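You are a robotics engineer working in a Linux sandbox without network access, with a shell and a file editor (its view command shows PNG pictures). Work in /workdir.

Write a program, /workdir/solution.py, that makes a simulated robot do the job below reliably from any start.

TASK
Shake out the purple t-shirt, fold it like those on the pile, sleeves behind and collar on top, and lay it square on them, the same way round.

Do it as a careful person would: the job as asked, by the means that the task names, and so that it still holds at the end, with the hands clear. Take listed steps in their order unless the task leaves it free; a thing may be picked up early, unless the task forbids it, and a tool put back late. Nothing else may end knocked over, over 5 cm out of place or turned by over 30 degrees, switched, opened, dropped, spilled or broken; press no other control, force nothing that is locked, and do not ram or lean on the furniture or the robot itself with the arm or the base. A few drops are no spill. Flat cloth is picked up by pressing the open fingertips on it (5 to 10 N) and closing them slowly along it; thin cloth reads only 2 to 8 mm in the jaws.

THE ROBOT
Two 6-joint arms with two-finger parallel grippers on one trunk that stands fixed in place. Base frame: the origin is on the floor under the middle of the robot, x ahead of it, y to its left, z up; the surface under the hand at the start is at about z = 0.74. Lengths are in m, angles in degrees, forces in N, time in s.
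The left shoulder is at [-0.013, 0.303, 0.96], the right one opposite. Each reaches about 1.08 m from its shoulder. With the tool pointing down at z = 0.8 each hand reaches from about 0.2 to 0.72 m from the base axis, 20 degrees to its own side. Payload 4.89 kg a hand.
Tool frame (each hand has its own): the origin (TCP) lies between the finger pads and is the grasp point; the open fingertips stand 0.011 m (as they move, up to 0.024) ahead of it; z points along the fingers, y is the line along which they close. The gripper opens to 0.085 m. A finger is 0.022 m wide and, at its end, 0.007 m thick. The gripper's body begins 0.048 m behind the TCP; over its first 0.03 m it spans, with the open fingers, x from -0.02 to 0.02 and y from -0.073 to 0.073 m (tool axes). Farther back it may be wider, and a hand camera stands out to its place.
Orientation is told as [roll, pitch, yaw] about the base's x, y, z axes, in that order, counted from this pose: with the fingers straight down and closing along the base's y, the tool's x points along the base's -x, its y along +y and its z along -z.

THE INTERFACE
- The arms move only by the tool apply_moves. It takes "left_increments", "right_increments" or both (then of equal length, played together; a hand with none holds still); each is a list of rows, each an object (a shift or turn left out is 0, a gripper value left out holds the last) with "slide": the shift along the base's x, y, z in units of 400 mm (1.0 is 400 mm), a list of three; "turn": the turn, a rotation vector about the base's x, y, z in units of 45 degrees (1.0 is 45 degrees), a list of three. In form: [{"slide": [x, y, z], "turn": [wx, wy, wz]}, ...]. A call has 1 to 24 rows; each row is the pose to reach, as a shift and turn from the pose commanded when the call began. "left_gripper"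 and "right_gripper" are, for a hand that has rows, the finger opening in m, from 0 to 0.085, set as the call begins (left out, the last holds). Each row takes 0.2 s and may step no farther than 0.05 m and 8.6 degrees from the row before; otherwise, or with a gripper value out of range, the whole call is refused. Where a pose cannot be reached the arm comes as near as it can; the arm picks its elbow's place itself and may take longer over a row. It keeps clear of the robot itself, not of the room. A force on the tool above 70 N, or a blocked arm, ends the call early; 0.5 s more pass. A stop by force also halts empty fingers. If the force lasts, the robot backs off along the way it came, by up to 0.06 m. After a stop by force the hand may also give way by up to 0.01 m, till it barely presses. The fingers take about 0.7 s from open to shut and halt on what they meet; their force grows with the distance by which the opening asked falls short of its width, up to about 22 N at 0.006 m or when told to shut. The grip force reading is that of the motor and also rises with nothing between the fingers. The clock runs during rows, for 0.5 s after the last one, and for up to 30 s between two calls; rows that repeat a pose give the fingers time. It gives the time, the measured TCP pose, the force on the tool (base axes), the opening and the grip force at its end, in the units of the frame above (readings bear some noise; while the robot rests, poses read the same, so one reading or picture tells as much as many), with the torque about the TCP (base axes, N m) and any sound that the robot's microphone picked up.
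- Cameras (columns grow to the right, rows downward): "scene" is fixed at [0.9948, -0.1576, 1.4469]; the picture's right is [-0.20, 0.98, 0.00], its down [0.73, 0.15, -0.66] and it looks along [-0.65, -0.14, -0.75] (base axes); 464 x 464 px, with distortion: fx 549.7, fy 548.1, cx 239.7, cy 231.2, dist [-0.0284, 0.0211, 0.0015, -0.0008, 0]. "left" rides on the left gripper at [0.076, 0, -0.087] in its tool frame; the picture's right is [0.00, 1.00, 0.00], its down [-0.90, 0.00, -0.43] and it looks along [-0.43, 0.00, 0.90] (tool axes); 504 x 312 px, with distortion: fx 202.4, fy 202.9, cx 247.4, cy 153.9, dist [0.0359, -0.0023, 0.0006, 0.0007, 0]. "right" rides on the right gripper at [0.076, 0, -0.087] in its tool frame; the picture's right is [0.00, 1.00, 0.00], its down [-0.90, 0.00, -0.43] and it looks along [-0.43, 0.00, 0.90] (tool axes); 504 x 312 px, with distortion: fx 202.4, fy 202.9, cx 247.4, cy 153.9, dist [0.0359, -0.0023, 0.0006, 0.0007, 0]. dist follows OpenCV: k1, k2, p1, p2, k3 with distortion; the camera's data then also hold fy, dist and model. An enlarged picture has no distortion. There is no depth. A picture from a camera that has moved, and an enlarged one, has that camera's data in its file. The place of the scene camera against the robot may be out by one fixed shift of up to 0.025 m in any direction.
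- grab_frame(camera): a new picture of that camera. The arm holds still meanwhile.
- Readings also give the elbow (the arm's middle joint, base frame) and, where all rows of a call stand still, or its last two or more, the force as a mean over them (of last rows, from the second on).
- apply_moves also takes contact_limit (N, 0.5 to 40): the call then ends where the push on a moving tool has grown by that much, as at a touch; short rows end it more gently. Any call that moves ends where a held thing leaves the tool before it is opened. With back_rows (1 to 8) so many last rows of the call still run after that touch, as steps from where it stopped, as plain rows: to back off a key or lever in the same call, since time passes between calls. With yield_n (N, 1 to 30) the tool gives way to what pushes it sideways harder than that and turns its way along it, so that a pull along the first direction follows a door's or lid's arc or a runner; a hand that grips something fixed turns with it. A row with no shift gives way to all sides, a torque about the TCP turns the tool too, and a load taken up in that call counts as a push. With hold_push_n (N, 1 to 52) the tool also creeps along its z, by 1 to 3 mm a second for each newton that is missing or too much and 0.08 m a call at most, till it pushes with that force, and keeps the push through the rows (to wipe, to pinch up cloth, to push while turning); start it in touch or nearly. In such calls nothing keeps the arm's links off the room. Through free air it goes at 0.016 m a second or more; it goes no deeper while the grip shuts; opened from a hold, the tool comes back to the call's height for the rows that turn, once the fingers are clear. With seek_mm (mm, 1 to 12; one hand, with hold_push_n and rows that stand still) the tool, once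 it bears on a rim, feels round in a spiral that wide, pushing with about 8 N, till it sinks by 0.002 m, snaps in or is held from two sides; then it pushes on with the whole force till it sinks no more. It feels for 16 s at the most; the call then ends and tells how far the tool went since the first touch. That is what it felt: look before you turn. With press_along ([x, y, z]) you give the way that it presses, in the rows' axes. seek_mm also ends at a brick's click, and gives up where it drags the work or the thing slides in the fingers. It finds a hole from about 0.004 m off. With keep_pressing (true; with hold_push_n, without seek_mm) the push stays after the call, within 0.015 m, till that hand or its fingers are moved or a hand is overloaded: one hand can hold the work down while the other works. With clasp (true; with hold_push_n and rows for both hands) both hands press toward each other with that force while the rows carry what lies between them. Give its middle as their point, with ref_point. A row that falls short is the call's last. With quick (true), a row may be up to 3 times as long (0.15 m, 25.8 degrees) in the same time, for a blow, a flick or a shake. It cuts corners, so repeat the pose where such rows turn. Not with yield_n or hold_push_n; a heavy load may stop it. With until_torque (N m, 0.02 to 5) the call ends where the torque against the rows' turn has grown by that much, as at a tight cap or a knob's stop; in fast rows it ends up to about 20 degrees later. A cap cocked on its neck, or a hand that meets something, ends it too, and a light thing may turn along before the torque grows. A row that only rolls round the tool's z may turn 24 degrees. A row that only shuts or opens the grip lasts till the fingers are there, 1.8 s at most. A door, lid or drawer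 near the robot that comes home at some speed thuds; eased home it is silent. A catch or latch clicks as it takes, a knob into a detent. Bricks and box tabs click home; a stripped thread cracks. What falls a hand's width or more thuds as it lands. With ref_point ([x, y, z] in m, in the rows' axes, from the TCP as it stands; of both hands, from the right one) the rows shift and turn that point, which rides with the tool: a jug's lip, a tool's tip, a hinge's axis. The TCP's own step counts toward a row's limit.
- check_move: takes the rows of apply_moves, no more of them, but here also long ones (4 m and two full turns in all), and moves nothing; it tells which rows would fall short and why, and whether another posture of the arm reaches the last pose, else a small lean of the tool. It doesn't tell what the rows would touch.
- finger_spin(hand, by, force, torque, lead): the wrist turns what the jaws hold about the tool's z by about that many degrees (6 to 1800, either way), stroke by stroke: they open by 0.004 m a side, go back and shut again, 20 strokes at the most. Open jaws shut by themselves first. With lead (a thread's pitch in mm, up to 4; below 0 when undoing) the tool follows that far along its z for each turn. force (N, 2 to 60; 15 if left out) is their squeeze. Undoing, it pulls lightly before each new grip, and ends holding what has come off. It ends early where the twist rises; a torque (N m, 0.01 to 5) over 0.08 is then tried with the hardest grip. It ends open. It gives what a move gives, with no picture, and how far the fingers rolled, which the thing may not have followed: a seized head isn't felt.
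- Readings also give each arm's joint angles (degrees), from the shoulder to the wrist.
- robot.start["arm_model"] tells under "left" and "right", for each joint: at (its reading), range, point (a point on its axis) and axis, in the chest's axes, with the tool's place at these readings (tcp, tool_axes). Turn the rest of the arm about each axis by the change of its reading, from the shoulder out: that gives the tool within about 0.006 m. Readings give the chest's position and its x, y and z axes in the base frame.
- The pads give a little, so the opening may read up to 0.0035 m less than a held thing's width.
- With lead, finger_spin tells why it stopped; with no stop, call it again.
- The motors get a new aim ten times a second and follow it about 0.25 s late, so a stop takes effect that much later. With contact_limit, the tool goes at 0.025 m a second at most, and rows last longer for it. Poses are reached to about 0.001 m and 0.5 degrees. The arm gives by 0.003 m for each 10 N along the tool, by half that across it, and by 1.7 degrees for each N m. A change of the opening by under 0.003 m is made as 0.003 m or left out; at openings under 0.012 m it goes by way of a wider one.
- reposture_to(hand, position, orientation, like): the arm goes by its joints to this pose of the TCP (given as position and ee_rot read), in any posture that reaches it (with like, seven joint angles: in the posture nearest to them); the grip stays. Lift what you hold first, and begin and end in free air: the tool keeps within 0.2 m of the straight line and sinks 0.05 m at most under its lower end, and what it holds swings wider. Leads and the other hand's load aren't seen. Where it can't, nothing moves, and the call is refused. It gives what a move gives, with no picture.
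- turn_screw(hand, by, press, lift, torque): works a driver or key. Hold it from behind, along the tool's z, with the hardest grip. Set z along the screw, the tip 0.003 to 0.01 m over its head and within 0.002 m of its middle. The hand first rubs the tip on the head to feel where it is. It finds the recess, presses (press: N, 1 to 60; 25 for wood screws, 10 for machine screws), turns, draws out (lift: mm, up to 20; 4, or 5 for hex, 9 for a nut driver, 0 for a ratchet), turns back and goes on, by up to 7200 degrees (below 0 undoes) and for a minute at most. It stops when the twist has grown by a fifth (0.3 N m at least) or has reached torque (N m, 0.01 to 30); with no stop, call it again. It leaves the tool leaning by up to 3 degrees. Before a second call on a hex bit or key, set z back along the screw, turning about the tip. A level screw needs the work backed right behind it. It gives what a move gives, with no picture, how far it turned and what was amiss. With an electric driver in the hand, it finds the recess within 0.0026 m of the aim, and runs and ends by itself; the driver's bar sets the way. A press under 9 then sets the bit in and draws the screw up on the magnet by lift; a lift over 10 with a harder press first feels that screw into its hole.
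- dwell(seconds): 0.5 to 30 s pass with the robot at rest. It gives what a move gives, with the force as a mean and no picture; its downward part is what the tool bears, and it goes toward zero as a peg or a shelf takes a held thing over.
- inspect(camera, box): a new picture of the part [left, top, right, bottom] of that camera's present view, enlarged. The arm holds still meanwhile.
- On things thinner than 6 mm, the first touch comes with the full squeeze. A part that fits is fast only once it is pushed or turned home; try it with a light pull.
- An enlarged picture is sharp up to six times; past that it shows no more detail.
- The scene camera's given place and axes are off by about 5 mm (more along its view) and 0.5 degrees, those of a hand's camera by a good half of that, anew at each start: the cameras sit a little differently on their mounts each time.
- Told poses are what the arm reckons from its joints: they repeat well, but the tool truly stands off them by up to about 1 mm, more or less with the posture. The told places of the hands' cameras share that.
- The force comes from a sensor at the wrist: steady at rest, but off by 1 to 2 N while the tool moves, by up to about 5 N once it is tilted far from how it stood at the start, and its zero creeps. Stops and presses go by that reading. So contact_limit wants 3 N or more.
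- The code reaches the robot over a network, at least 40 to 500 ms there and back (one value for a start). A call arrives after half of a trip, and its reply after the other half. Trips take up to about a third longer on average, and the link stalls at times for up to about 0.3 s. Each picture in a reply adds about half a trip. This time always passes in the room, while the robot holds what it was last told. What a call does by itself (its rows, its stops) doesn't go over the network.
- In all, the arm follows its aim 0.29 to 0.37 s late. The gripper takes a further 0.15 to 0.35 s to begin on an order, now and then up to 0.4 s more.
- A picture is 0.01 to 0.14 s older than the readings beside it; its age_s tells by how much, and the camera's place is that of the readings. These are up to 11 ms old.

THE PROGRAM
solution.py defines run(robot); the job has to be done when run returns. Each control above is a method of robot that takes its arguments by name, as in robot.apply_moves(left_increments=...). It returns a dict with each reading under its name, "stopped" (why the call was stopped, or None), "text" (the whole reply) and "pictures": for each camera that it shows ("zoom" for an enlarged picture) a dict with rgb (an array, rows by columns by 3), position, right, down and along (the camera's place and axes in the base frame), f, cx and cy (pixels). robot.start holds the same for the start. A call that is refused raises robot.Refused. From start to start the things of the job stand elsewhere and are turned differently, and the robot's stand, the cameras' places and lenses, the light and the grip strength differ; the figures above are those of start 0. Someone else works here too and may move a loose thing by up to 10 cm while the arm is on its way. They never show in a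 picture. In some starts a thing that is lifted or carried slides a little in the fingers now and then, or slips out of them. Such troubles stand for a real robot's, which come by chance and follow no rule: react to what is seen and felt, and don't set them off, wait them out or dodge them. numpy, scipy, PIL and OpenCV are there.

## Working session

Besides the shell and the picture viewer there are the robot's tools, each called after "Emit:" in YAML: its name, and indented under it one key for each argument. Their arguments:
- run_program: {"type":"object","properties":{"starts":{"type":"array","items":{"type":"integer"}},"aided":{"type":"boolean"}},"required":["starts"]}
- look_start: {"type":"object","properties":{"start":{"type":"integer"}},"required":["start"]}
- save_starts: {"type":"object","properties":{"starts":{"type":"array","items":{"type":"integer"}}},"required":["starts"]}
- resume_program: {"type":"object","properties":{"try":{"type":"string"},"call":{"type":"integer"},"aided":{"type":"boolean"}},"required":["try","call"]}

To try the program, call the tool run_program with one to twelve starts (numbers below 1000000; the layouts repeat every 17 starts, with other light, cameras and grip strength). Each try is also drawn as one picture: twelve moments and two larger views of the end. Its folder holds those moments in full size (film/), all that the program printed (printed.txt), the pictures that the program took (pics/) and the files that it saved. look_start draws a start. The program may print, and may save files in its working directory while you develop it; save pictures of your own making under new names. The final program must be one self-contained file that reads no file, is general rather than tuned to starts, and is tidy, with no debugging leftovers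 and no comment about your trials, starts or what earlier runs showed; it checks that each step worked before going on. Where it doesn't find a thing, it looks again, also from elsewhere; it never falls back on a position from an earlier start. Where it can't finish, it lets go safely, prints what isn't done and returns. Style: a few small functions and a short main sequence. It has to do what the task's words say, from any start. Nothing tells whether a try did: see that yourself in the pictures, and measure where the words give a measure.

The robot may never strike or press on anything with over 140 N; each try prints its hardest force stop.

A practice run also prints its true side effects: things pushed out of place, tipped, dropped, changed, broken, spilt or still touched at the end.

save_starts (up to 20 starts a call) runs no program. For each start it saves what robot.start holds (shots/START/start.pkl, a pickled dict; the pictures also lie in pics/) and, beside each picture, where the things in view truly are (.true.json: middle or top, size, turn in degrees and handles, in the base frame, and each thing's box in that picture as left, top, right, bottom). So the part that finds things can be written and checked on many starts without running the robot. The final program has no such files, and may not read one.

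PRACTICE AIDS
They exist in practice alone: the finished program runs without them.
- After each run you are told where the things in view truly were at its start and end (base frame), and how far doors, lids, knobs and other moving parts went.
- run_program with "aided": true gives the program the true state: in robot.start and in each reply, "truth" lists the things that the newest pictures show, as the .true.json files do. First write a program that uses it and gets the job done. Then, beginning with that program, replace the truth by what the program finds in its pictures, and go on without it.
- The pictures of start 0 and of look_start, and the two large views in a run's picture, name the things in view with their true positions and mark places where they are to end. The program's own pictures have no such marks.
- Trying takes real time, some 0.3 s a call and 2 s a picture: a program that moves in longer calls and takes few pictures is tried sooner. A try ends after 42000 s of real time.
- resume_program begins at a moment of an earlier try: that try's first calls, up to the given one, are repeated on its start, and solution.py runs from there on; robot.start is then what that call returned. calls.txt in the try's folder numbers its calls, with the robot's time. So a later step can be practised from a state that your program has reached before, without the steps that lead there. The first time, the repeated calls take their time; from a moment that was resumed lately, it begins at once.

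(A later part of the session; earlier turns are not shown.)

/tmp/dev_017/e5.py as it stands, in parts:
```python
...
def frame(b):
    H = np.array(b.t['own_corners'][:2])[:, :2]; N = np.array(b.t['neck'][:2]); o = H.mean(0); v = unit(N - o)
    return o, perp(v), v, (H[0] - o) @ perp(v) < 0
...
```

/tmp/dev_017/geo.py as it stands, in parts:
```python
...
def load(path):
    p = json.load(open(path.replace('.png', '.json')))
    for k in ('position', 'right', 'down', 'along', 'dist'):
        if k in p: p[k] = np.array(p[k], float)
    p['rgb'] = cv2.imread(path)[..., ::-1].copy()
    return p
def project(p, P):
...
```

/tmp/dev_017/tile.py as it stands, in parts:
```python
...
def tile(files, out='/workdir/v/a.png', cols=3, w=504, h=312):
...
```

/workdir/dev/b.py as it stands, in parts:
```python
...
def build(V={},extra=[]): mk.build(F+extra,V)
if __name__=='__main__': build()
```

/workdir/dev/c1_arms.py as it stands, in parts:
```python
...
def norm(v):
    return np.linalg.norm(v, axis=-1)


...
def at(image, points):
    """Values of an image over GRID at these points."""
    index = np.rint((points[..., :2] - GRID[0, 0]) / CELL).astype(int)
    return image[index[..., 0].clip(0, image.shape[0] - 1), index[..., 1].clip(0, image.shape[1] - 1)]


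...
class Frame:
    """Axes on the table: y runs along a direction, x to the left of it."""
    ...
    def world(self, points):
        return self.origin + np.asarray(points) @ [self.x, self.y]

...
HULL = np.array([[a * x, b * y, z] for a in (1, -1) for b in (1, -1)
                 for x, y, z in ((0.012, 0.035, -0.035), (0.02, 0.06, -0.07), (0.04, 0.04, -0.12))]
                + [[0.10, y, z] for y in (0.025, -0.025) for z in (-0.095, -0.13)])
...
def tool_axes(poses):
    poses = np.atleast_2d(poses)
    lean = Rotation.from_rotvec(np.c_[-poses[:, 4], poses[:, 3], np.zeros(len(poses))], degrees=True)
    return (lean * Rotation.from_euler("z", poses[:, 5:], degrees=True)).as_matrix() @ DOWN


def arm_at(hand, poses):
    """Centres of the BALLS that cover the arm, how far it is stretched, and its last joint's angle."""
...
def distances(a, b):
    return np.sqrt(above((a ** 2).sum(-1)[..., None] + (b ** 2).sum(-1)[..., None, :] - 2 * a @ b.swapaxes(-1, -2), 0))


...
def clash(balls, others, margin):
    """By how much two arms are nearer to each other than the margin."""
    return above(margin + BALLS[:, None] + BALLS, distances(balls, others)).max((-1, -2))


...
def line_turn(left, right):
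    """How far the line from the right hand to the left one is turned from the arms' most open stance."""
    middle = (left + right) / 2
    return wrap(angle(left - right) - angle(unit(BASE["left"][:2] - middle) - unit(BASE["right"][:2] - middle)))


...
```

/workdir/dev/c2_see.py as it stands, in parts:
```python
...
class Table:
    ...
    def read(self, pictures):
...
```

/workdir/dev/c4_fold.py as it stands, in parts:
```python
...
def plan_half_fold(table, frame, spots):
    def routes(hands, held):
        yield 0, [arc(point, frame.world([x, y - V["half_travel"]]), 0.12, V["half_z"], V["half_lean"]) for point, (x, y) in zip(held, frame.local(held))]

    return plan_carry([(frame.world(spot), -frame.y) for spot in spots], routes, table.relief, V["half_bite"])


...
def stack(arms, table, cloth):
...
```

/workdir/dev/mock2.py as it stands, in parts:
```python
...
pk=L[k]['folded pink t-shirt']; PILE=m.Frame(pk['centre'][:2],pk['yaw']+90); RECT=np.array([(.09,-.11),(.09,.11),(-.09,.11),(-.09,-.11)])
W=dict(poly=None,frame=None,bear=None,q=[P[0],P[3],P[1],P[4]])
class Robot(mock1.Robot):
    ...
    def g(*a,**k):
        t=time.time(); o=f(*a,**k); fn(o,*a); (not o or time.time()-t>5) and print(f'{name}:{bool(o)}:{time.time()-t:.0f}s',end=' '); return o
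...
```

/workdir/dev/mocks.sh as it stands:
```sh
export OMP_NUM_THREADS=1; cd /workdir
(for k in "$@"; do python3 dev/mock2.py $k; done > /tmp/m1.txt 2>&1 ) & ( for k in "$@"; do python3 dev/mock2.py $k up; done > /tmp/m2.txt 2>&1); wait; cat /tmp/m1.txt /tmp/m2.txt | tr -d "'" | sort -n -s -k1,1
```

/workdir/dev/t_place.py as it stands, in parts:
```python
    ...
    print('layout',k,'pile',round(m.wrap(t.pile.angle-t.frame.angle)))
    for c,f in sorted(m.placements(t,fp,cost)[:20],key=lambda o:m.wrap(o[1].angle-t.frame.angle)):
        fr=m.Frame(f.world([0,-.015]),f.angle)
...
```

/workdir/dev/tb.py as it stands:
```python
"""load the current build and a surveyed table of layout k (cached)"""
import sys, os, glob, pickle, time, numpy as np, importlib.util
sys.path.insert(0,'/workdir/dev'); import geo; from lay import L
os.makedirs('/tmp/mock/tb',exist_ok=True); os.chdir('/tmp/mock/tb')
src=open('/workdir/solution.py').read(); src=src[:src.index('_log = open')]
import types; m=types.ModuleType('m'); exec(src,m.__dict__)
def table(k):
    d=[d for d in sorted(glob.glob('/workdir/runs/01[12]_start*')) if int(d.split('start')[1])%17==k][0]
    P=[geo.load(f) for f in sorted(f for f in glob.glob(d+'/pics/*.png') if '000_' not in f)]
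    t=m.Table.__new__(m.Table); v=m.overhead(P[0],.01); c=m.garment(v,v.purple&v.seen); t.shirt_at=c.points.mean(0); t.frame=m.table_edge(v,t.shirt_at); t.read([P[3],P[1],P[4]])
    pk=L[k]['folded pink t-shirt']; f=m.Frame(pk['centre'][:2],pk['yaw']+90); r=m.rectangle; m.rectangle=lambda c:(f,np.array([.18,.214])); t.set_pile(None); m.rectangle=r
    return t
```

```bash
cd /workdir/dev; cat > t_why.py <<'EOF'
from tb import *
import itertools
def parts(hand,poses,relief):
    balls,span,roll=m.arm_at(hand,poses); hull=poses[:,None,:3]+m.HULL@m.tool_axes(poses).swapaxes(1,2); A=m.above
    return dict(span=2*A(span,.8),roll=A(abs(roll),166)/500,hull=A(m.at(relief,hull)+.012,hull[...,2]).max(1),wrist=A(m.at(relief,balls[:,5:11])+.08,balls[:,5:11,2]).max(1),own=A(m.OWN_ARM_GAP,m.distances(balls[:,:7],balls[:,16:]).min(2)).max(1),body=A(.15,m.norm(balls[:,:11,:2])).max(1))
_pp=m.plan_paths
def pp(closings,ways,relief):
    P=_pp(closings,ways,relief)
    if VERB:
      for h,p in P.items():
        print('    ',h,round(closings[h]),'yaw',round(p.poses[0,5]),'cost',round(p.cost),'tr',round(p.trouble,3),{k:(v*1000).round().astype(int).tolist() for k,v in parts(h,p.poses,relief).items() if v.max()>.002},m.norm(p.poses[:,3:5]).round().astype(int).tolist())
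      if len(P)==2: print('      clash',(m.clash(P['left'].balls,P['right'].balls,.035)*1000).round())
    return P
m.plan_paths=pp; VERB=1
if __name__=='__main__':
  for k,a,o,d in ((0,90,(-.24,.24),.025),(0,110,(-.14,.26),0),(3,160,(-.14,.45),0),(3,-10,(-.04,.05),0),(8,-90,(.16,.22),-.025),(8,100,(-.19,.24),0)):
    t=table(k); f=m.Frame(t.frame.world(o),t.frame.angle+a); fr=m.Frame(f.world([d,-.015]),f.angle); print(k,a,o,fr.origin.round(2),round(fr.angle))
    print(bool(m.plan_half_fold(t,fr,[[.066,.42],[-.066,.42]])))
EOF
python3 t_why.py
```

```text
0 90 (-0.24, 0.24) [ 0.55 -0.52] 45
     left -115 yaw -25 cost 167 tr 0.009 {} [38, 24, 24, 24, 31, 38, 46]
     right -95 yaw -5 cost 123 tr 0.009 {} [15, 15, 15, 15, 17, 11, 7]
      clash [9. 0. 0. 0. 0. 0. 0.]
True
0 110 (-0.14, 0.26) [ 0.65 -0.49] 65
False
3 160 (-0.14, 0.45) [0.96 0.06] 160
     right -20 yaw 70 cost 185 tr 0.018 {} [0, 8, 15, 17, 21, 24, 30]
     left -20 yaw -110 cost 115 tr 0.0 {} [8, 11, 17, 15, 8, 8, 22]
      clash [0. 0. 0. 0. 0. 0. 0.]
False
3 -10 (-0.04, 0.05) [0.53 0.17] -10
False
8 -90 (0.16, 0.22) [ 0.79 -0.19] -136
False
8 100 (-0.19, 0.24) [ 0.55 -0.49] 54
False
```

```bash
cd /workdir/dev; cat > t_why2.py <<'EOF'
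from t_why import *
import cv2
from tile import tile
_p=m.plan_pinch
def p(hand,spot,*a):
    o=_p(hand,spot,*a); print('   pinch',hand,spot.round(2),round(o.cost),round(o.closing),'relief',m.at(a[-1],spot)); return o
m.plan_pinch=p
ims=[]
for k,a,o,d in ((0,110,(-.14,.26),0),(3,160,(-.14,.45),0),(3,-10,(-.04,.05),0),(8,-90,(.16,.22),-.025),(8,100,(-.19,.24),0)):
    t=table(k); f=m.Frame(t.frame.world(o),t.frame.angle+a); fr=m.Frame(f.world([d,-.015]),f.angle); print(k,a,o,fr.origin.round(2),round(fr.angle),'turn',m.line_turn(*fr.world([[.066,.42],[-.066,.42]])))
    print(bool(m.plan_half_fold(t,fr,[[.066,.42],[-.066,.42]])))
for k in (0,1,3,4,5,7,8,10,15):
    t=table(k); im=np.dstack([np.clip(t.relief*1500+60,0,255),np.clip(t.relief*1500+60,0,255)+60*(t.crowding==0),np.clip(t.relief*1500+60,0,255)]).clip(0,255).astype(np.uint8)[::-1,::-1].copy(); cv2.putText(im,str(k),(5,40),0,1.5,(0,0,255),3); ims.append(im)
tile(ims,cols=3,w=600,h=400)
EOF
python3 t_why2.py; cat tile.py
```

```text
0 110 (-0.14, 0.26) [ 0.65 -0.49] 65 turn 70.72413365357988
   pinch left [ 0.78 -0.08] 0 -115 relief 0.0
   pinch right [ 0.89 -0.14] 942 -115 relief 0.09
   pinch right [ 0.78 -0.08] 0 -115 relief 0.0
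   pinch left [ 0.89 -0.14] 994 -115 relief 0.09
False
3 160 (-0.14, 0.45) [0.96 0.06] 160 turn 146.01158324280357
   pinch left [0.55 0.15] 0 -20 relief 0.0
   pinch right [0.59 0.27] 0 -20 relief 0.0
   pinch right [0.55 0.15] 0 -20 relief 0.0
   pinch left [0.59 0.27] 0 -20 relief 0.0
     right -20 yaw 70 cost 185 tr 0.018 {} [0, 8, 15, 17, 21, 24, 30]
     left -20 yaw -110 cost 115 tr 0.0 {} [8, 11, 17, 15, 8, 8, 22]
      clash [0. 0. 0. 0. 0. 0. 0.]
False
3 -10 (-0.04, 0.05) [0.53 0.17] -10 turn -15.088749195553675
   pinch left [0.96 0.16] 6 190 relief 0.0
   pinch right [0.94 0.03] 229 130 relief 0.0
   pinch right [0.96 0.16] 163 130 relief 0.0
   pinch left [0.94 0.03] 10 190 relief 0.0
False
8 -90 (0.16, 0.22) [ 0.79 -0.19] -136 turn -99.24338355356036
   pinch left [ 0.53 -0.53] 522 24 relief 0.042
   pinch right [ 0.44 -0.44] 0 44 relief 0.0
   pinch right [ 0.53 -0.53] 269 109 relief 0.042
   pinch left [ 0.44 -0.44] 0 44 relief 0.0
False
8 100 (-0.19, 0.24) [ 0.55 -0.49] 54 turn 62.97685732272228
   pinch left [ 0.74 -0.11] 1 -126 relief 0.0
   pinch right [ 0.85 -0.19] 942 -126 relief 0.09
   pinch right [ 0.74 -0.11] 1 -126 relief 0.0
   pinch left [ 0.85 -0.19] 973 -86 relief 0.09
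False
import sys, cv2, numpy as np, os
def tile(files, out='/workdir/v/a.png', cols=3, w=504, h=312):
    ims=[]
    for f in files:
        im=cv2.imread(f) if isinstance(f,str) else f
        s=min(w/im.shape[1],h/im.shape[0]); im=cv2.resize(im,None,fx=s,fy=s,interpolation=cv2.INTER_AREA if s<1 else cv2.INTER_CUBIC)[:h,:w]
        c=np.zeros((h,w,3),np.uint8); c[:im.shape[0],:im.shape[1]]=im
        if isinstance(f,str): cv2.putText(c,'/'.join(x for x in f.split('/')[-3:] if x not in('pics','runs','film')).replace('.png','').replace('start','s'),(3,13),0,.42,(0,255,255),1)
        ims.append(c)
    while len(ims)%cols: ims.append(np.zeros((h,w,3),np.uint8))
    cv2.imwrite(out,np.vstack([np.hstack(ims[i:i+cols]) for i in range(0,len(ims),cols)]))
if __name__=='__main__':
    tile([f for f in sys.argv[4:] if os.path.exists(f)],cols=int(sys.argv[1]),w=int(sys.argv[2]),h=int(sys.argv[3]))
```

View /workdir/v/a.png

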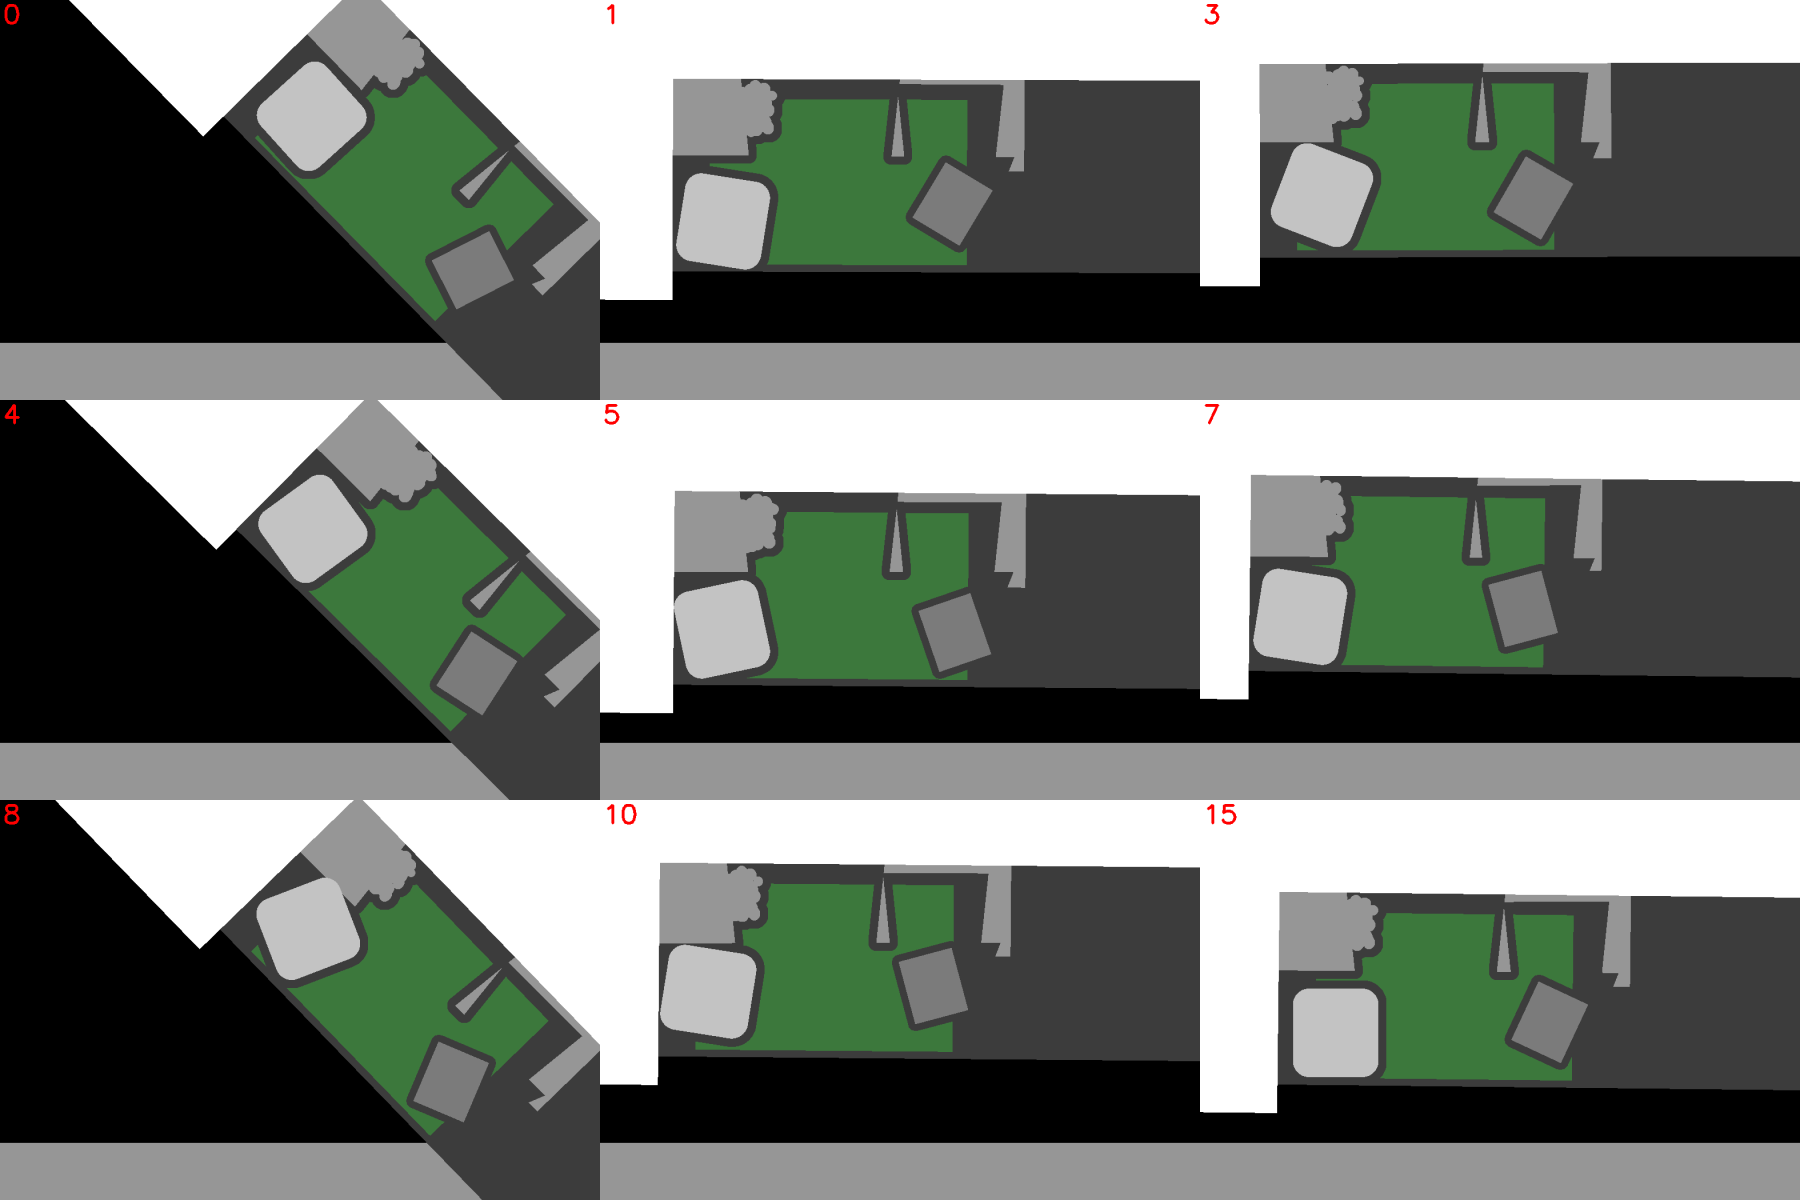

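```bash
cd /workdir/dev; python3 - <<'EOF'
s=open('tb.py').read()
s=s.replace("""    d=[d for d in sorted(glob.glob('/workdir/runs/01[12]_start*')) if int(d.split('start')[1])%17==k][0]
    P=[geo.load(f) for f in sorted(f for f in glob.glob(d+'/pics/*.png') if '000_' not in f)]
""","""    d,P=survey(k)
""").replace("t.read([P[3],P[1],P[4]])","t.read(P[1:])").replace("import geo; from lay import L","import geo; from lay import L; from surv import survey")
open('tb.py','w').write(s)
open('surv.py','w').write('''import glob,re,geo
def survey(k):
    """the folder of the newest run of layout k, and its first look and three survey pictures"""
    d=[d for d in sorted(glob.glob('/workdir/runs/0[12]*_start*')) if int(d.split('start')[1])%17==k and d.split('/')[-1][:3] not in('010','013','014','015') and len(glob.glob(d+'/pics/*.png'))>8][-1]
    P=[geo.load(f) for f in sorted(f for f in glob.glob(d+'/pics/*.png') if '000_' not in f)[:8]]
    if d.split('/')[-1][:3] in('011','012'): return d,[P[0],P[3],P[1],P[4]]
    c=int(re.search(r'see purple 1 call (\\d+)',open(d+'/log.txt').read())[1]); n=[k+1 for k,l in enumerate(open(d+'/calls.txt')) if 'grab_frame' in l].index(c)
    return d,P[n:n+4]
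''')
s=open('mock2.py').read()
s=s.replace("""d=[d for d in sorted(glob.glob('/workdir/runs/01[12]_start*')) if int(d.split('start')[1])%17==k][0]
P=[geo.load(f) for f in sorted(f for f in glob.glob(d+'/pics/*.png') if '000_' not in f)]""","from surv import survey; d,P=survey(k)").replace("q=[P[0],P[3],P[1],P[4]]","q=list(P)")
open('mock2.py','w').write(s)
open('t_rel.py','w').write('''from tb import *
import cv2
from tile import tile
ims=[]
for k in map(int,sys.argv[1:]):
    t=table(k); g=t.frame.world(np.stack(np.meshgrid(np.arange(.6,-.6,-.002),np.arange(.72,-.08,-.002)),-1)); r=np.clip(m.at(t.relief,g)*1500+60,0,255)
    p=survey(k)[1][2]; uv=np.nan_to_num(geo.project(p,np.dstack([g,np.full(g.shape[:2],.74)]))).astype(np.float32); ph=cv2.remap(p['rgb'],uv[...,0],uv[...,1],cv2.INTER_LINEAR)[...,::-1]
    im=(.5*np.dstack([r,r+90*(m.at(t.crowding,g)==0),r])+.5*ph).clip(0,255).astype(np.uint8); cv2.putText(im,str(k),(5,40),0,1.5,(0,0,255),3); ims.append(im)
tile(ims,cols=4,w=480,h=320)
''')
EOF
python3 t_rel.py 0 1 2 3 4 5 6 7 8 9 11 12
```

```text
(no output)
```

View /workdir/v/a.png

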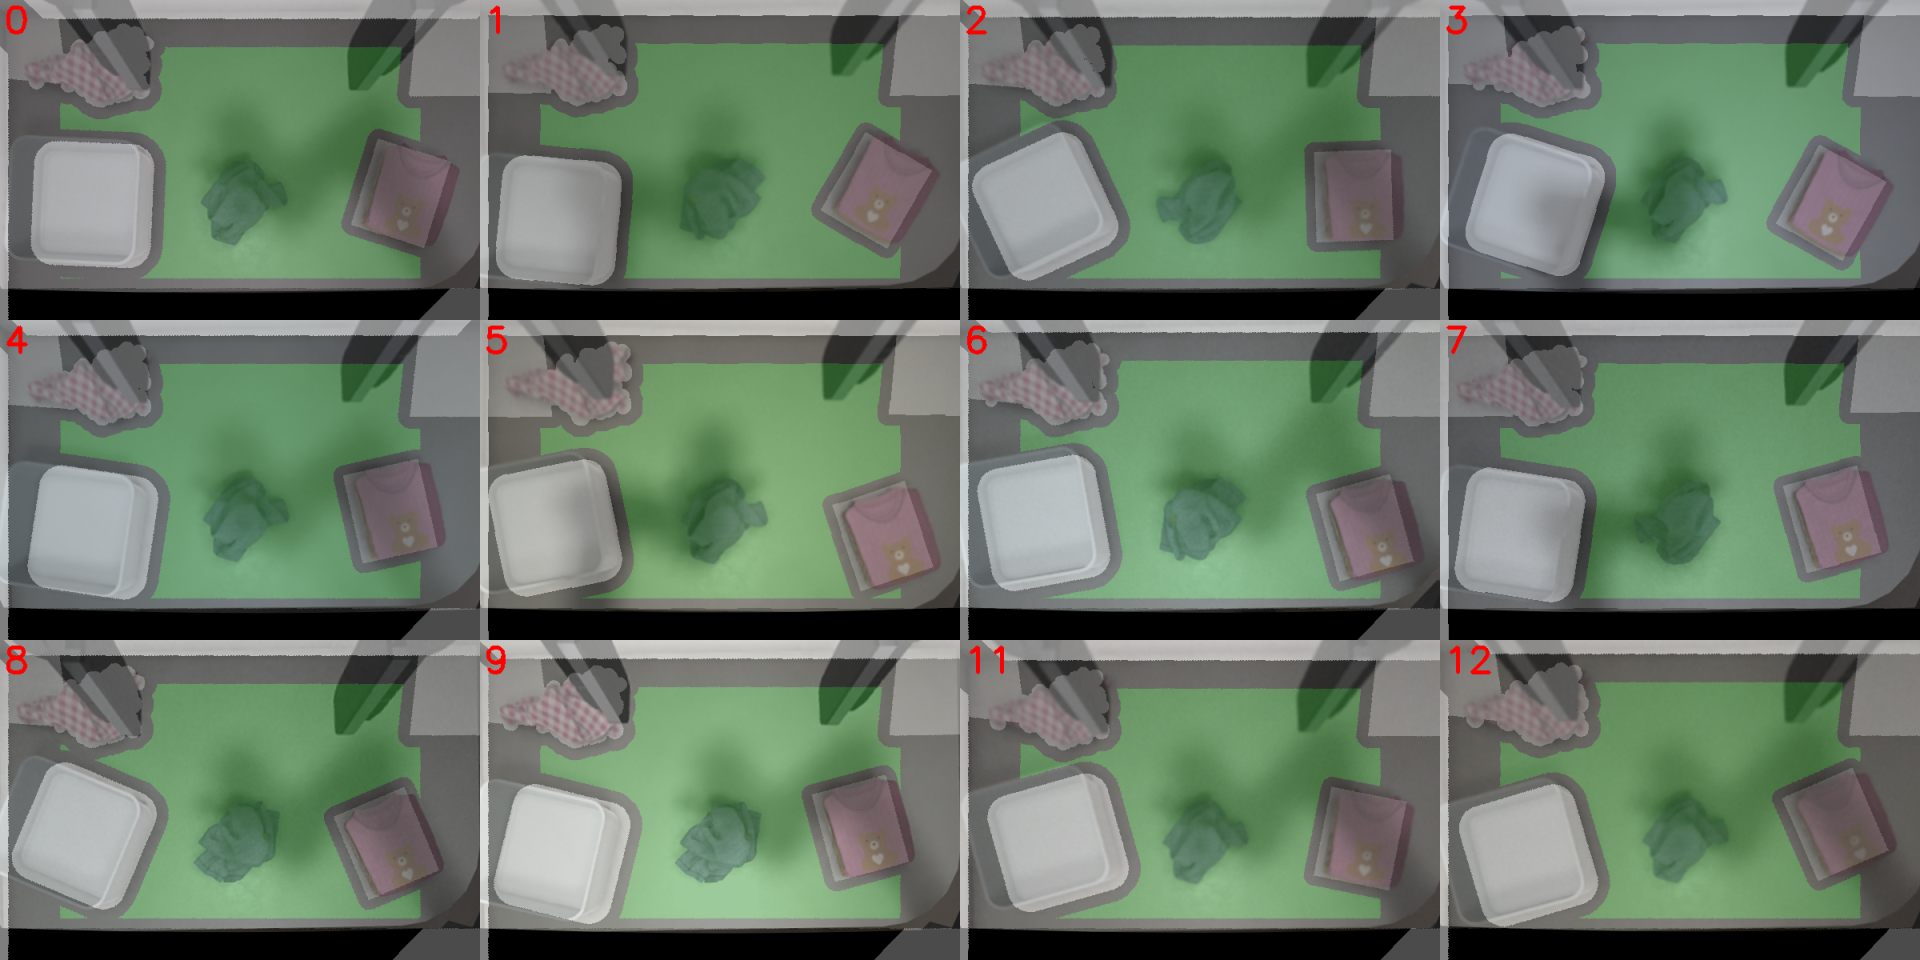

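```bash
cd /workdir/dev; export OMP_NUM_THREADS=1; sed -i 's/cost)\[:20\]/cost)[:12]/' t_place.py; python3 t_place.py 0 4 9 12 > /tmp/p1.txt & python3 t_place.py 8 3 2 7 > /tmp/p2.txt; wait; cat /tmp/p1.txt /tmp/p2.txt
```

```text
layout 0 pile -17
   -120 [0.14 0.27] cost 425 crowd 0.108 half [271, 253, 239] sides [None, 137]
   -110 [0.16 0.27] cost 347 crowd 0.074 half [355, 426, 457] sides [None, 155]
   -100 [0.13 0.28] cost 251 crowd 0.022 half [274, 334, 243] sides [None, 126]
    -90 [0.15 0.24] cost 231 crowd 0.02 half [231, 165, 317] sides [None, 56]
    -80 [0.16 0.16] cost 316 crowd 0.044 half [361, 280, 287] sides [None, 13]
    -70 [0.21 0.09] cost 483 crowd 0.109 half [None, None, None] sides [None, 10]
     60 [-0.19  0.06] cost 439 crowd 0.129 half [306, 195, 191] sides [114, None]
     70 [-0.2   0.14] cost 287 crowd 0.059 half [279, 292, None] sides [179, None]
     80 [-0.23  0.22] cost 196 crowd 0.016 half [179, 183, None] sides [270, None]
     90 [-0.22  0.23] cost 193 crowd 0.02 half [None, 169, 222] sides [165, None]
    100 [-0.19  0.24] cost 287 crowd 0.062 half [179, None, None] sides [98, None]
    110 [-0.13  0.25] cost 411 crowd 0.101 half [None, None, None] sides [63, None]
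time 6.327430009841919
layout 4 pile 13
   -130 [0.16 0.27] cost 518 crowd 0.129 half [None, None, None] sides [None, None]
   -120 [0.16 0.27] cost 444 crowd 0.105 half [None, None, None] sides [None, None]
   -110 [0.16 0.27] cost 373 crowd 0.072 half [341, 444, 450] sides [None, 126]
   -100 [0.15 0.29] cost 296 crowd 0.036 half [401, None, 223] sides [None, 123]
    -90 [0.16 0.23] cost 286 crowd 0.031 half [446, None, None] sides [None, 42]
    -80 [0.17 0.15] cost 383 crowd 0.056 half [None, 390, 495] sides [None, 11]
     60 [-0.17  0.06] cost 448 crowd 0.126 half [None, None, None] sides [114, None]
     70 [-0.18  0.14] cost 313 crowd 0.063 half [None, None, None] sides [185, None]
     80 [-0.21  0.2 ] cost 257 crowd 0.036 half [240, 437, 359] sides [187, None]
     90 [-0.21  0.22] cost 254 crowd 0.035 half [296, 189, 237] sides [136, None]
    100 [-0.18  0.23] cost 338 crowd 0.071 half [None, None, None] sides [84, None]
    110 [-0.12  0.24] cost 451 crowd 0.111 half [None, None, None] sides [51, None]
time 5.735053539276123
layout 9 pile 15
   -130 [0.18 0.3 ] cost 365 crowd 0.105 half [None, None, None] sides [None, None]
   -120 [0.17 0.31] cost 327 crowd 0.072 half [418, 278, None] sides [None, None]
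   -110 [0.15 0.32] cost 292 crowd 0.039 half [None, 370, 250] sides [None, 116]
   -100 [0.18 0.27] cost 272 crowd 0.034 half [212, None, None] sides [None, 46]
    -90 [0.18 0.27] cost 246 crowd 0.028 half [217, 388, 189] sides [None, 43]
    -80 [0.19 0.22] cost 274 crowd 0.038 half [345, 363, 350] sides [None, 18]
     60 [-0.17  0.1 ] cost 335 crowd 0.088 half [224, 132, 194] sides [101, None]
     70 [-0.18  0.18] cost 255 crowd 0.052 half [None, None, None] sides [156, None]
     80 [-0.21  0.26] cost 231 crowd 0.034 half [194, 181, None] sides [217, None]
     90 [-0.2   0.27] cost 209 crowd 0.031 half [108, 170, 209] sides [136, None]
    100 [-0.2   0.29] cost 249 crowd 0.034 half [268, 183, 237] sides [101, None]
    110 [-0.15  0.29] cost 324 crowd 0.067 half [None, None, None] sides [51, None]
time 5.922355651855469
layout 12 pile 24
   -120 [0.12 0.31] cost 289 crowd 0.069 half [226, 427, 458] sides [None, 174]
   -110 [0.13 0.32] cost 242 crowd 0.028 half [None, 280, 214] sides [None, 130]
   -100 [0.15 0.3 ] cost 231 crowd 0.033 half [None, None, 305] sides [None, 80]
    -90 [0.16 0.29] cost 198 crowd 0.018 half [242, 229, 235] sides [None, 63]
    -80 [0.16 0.2 ] cost 201 crowd 0.019 half [330, 301, None] sides [None, 11]
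    -70 [0.17 0.16] cost 296 crowd 0.042 half [371, 321, 308] sides [None, 10]
     60 [-0.19  0.08] cost 316 crowd 0.108 half [99, 112, 139] sides [77, None]
     70 [-0.18  0.16] cost 188 crowd 0.038 half [None, None, None] sides [127, None]
     80 [-0.2   0.21] cost 167 crowd 0.028 half [344, None, 221] sides [116, None]
     90 [-0.22  0.25] cost 154 crowd 0.016 half [None, 156, 147] sides [113, None]
    100 [-0.21  0.29] cost 162 crowd 0.017 half [118, 154, 197] sides [98, None]
    110 [-0.19  0.31] cost 249 crowd 0.038 half [169, 201, 244] sides [70, None]
time 6.534134864807129
layout 8 pile 23
   -130 [0.18 0.3 ] cost 361 crowd 0.101 half [None, None, None] sides [None, None]
   -120 [0.17 0.31] cost 316 crowd 0.066 half [None, None, None] sides [None, 116]
   -110 [0.15 0.3 ] cost 295 crowd 0.042 half [None, None, 242] sides [None, 70]
   -100 [0.17 0.31] cost 265 crowd 0.033 half [229, 213, 333] sides [None, 88]
    -90 [0.18 0.23] cost 253 crowd 0.029 half [294, 371, 306] sides [None, 21]
    -80 [0.19 0.22] cost 316 crowd 0.062 half [None, None, None] sides [None, 18]
     60 [-0.17  0.1 ] cost 328 crowd 0.084 half [None, 132, None] sides [101, None]
     70 [-0.19  0.17] cost 254 crowd 0.047 half [218, 171, None] sides [141, None]
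     80 [-0.21  0.24] cost 227 crowd 0.031 half [151, 207, 211] sides [185, None]
     90 [-0.22  0.3 ] cost 224 crowd 0.031 half [141, 193, 258] sides [187, None]
    100 [-0.21  0.29] cost 270 crowd 0.044 half [None, 164, 218] sides [91, None]
    110 [-0.16  0.29] cost 318 crowd 0.06 half [None, None, None] sides [47, None]
time 6.3101966381073
layout 3 pile -29
   -180 [-0.04  0.43] cost 138 crowd 0.02 half [178, 190, 197] sides [54, None]
   -170 [-0.04  0.42] cost 185 crowd 0.044 half [166, 174, 194] sides [None, None]
   -130 [-0.09  0.38] cost 232 crowd 0.08 half [None, None, None] sides [None, None]
   -120 [-0.04  0.32] cost 221 crowd 0.074 half [None, None, None] sides [None, None]
    -20 [0.05 0.05] cost 219 crowd 0.064 half [43, 43, 39] sides [None, 53]
    -10 [-0.03  0.05] cost 191 crowd 0.044 half [80, 64, 64] sides [None, 63]
    120 [-0.2  0.4] cost 193 crowd 0.041 half [None, None, None] sides [44, None]
    130 [-0.19  0.43] cost 151 crowd 0.026 half [None, None, None] sides [16, None]
    140 [-0.19  0.45] cost 122 crowd 0.016 half [260, None, None] sides [20, None]
    150 [-0.19  0.47] cost 114 crowd 0.008 half [193, 204, 314] sides [25, None]
    160 [-0.15  0.47] cost 117 crowd 0.009 half [181, 197, 218] sides [40, None]
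    170 [-0.11  0.46] cost 117 crowd 0.0 half [196, 200, 218] sides [80, None]
time 6.86923885345459
layout 2 pile 2
   -130 [0.14 0.31] cost 378 crowd 0.094 half [453, 233, 220] sides [None, None]
   -120 [0.13 0.32] cost 329 crowd 0.059 half [351, 243, 179] sides [None, None]
   -110 [0.13 0.32] cost 295 crowd 0.036 half [281, None, 340] sides [None, 113]
   -100 [0.15 0.3 ] cost 257 crowd 0.026 half [None, None, None] sides [None, 69]
    -90 [0.16 0.29] cost 232 crowd 0.026 half [229, 192, 159] sides [None, 57]
    -80 [0.17 0.21] cost 266 crowd 0.032 half [383, 343, None] sides [None, 13]
     60 [-0.13  0.09] cost 323 crowd 0.101 half [None, None, None] sides [88, None]
     70 [-0.2   0.18] cost 217 crowd 0.025 half [None, None, None] sides [153, None]
     80 [-0.2   0.27] cost 185 crowd 0.011 half [None, None, None] sides [270, None]
     90 [-0.22  0.29] cost 181 crowd 0.011 half [219, 267, 273] sides [186, None]
    100 [-0.21  0.28] cost 225 crowd 0.021 half [165, 171, 236] sides [91, None]
    110 [-0.18  0.29] cost 331 crowd 0.053 half [None, 201, 249] sides [51, None]
time 6.026127576828003
layout 7 pile 16
   -180 [-0.05  0.45] cost 90 crowd 0.004 half [145, 159, 173] sides [62, None]
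   -170 [-0.02  0.43] cost 142 crowd 0.024 half [162, 171, 187] sides [67, None]
    -60 [0.12 0.17] cost 131 crowd 0.019 half [250, 205, None] sides [None, 28]
    -50 [0.11 0.14] cost 150 crowd 0.032 half [124, 67, 67] sides [None, 35]
    -30 [0.09 0.11] cost 163 crowd 0.036 half [53, 42, 35] sides [None, 80]
    -20 [0.04 0.11] cost 122 crowd 0.004 half [77, 59, 43] sides [None, 90]
    -10 [-0.04  0.08] cost 113 crowd 0.012 half [62, 46, 46] sides [None, 57]
    130 [-0.19  0.47] cost 117 crowd 0.004 half [130, 168, None] sides [17, None]
    140 [-0.16  0.45] cost 111 crowd 0.0 half [215, 199, 230] sides [16, None]
    150 [-0.16  0.5 ] cost 105 crowd 0.002 half [147, 163, 183] sides [36, None]
    160 [-0.14  0.48] cost 90 crowd 0.0 half [147, 151, 171] sides [36, None]
    170 [-0.08  0.46] cost 102 crowd 0.0 half [128, 148, 167] sides [63, None]
time 7.6501405239105225
```

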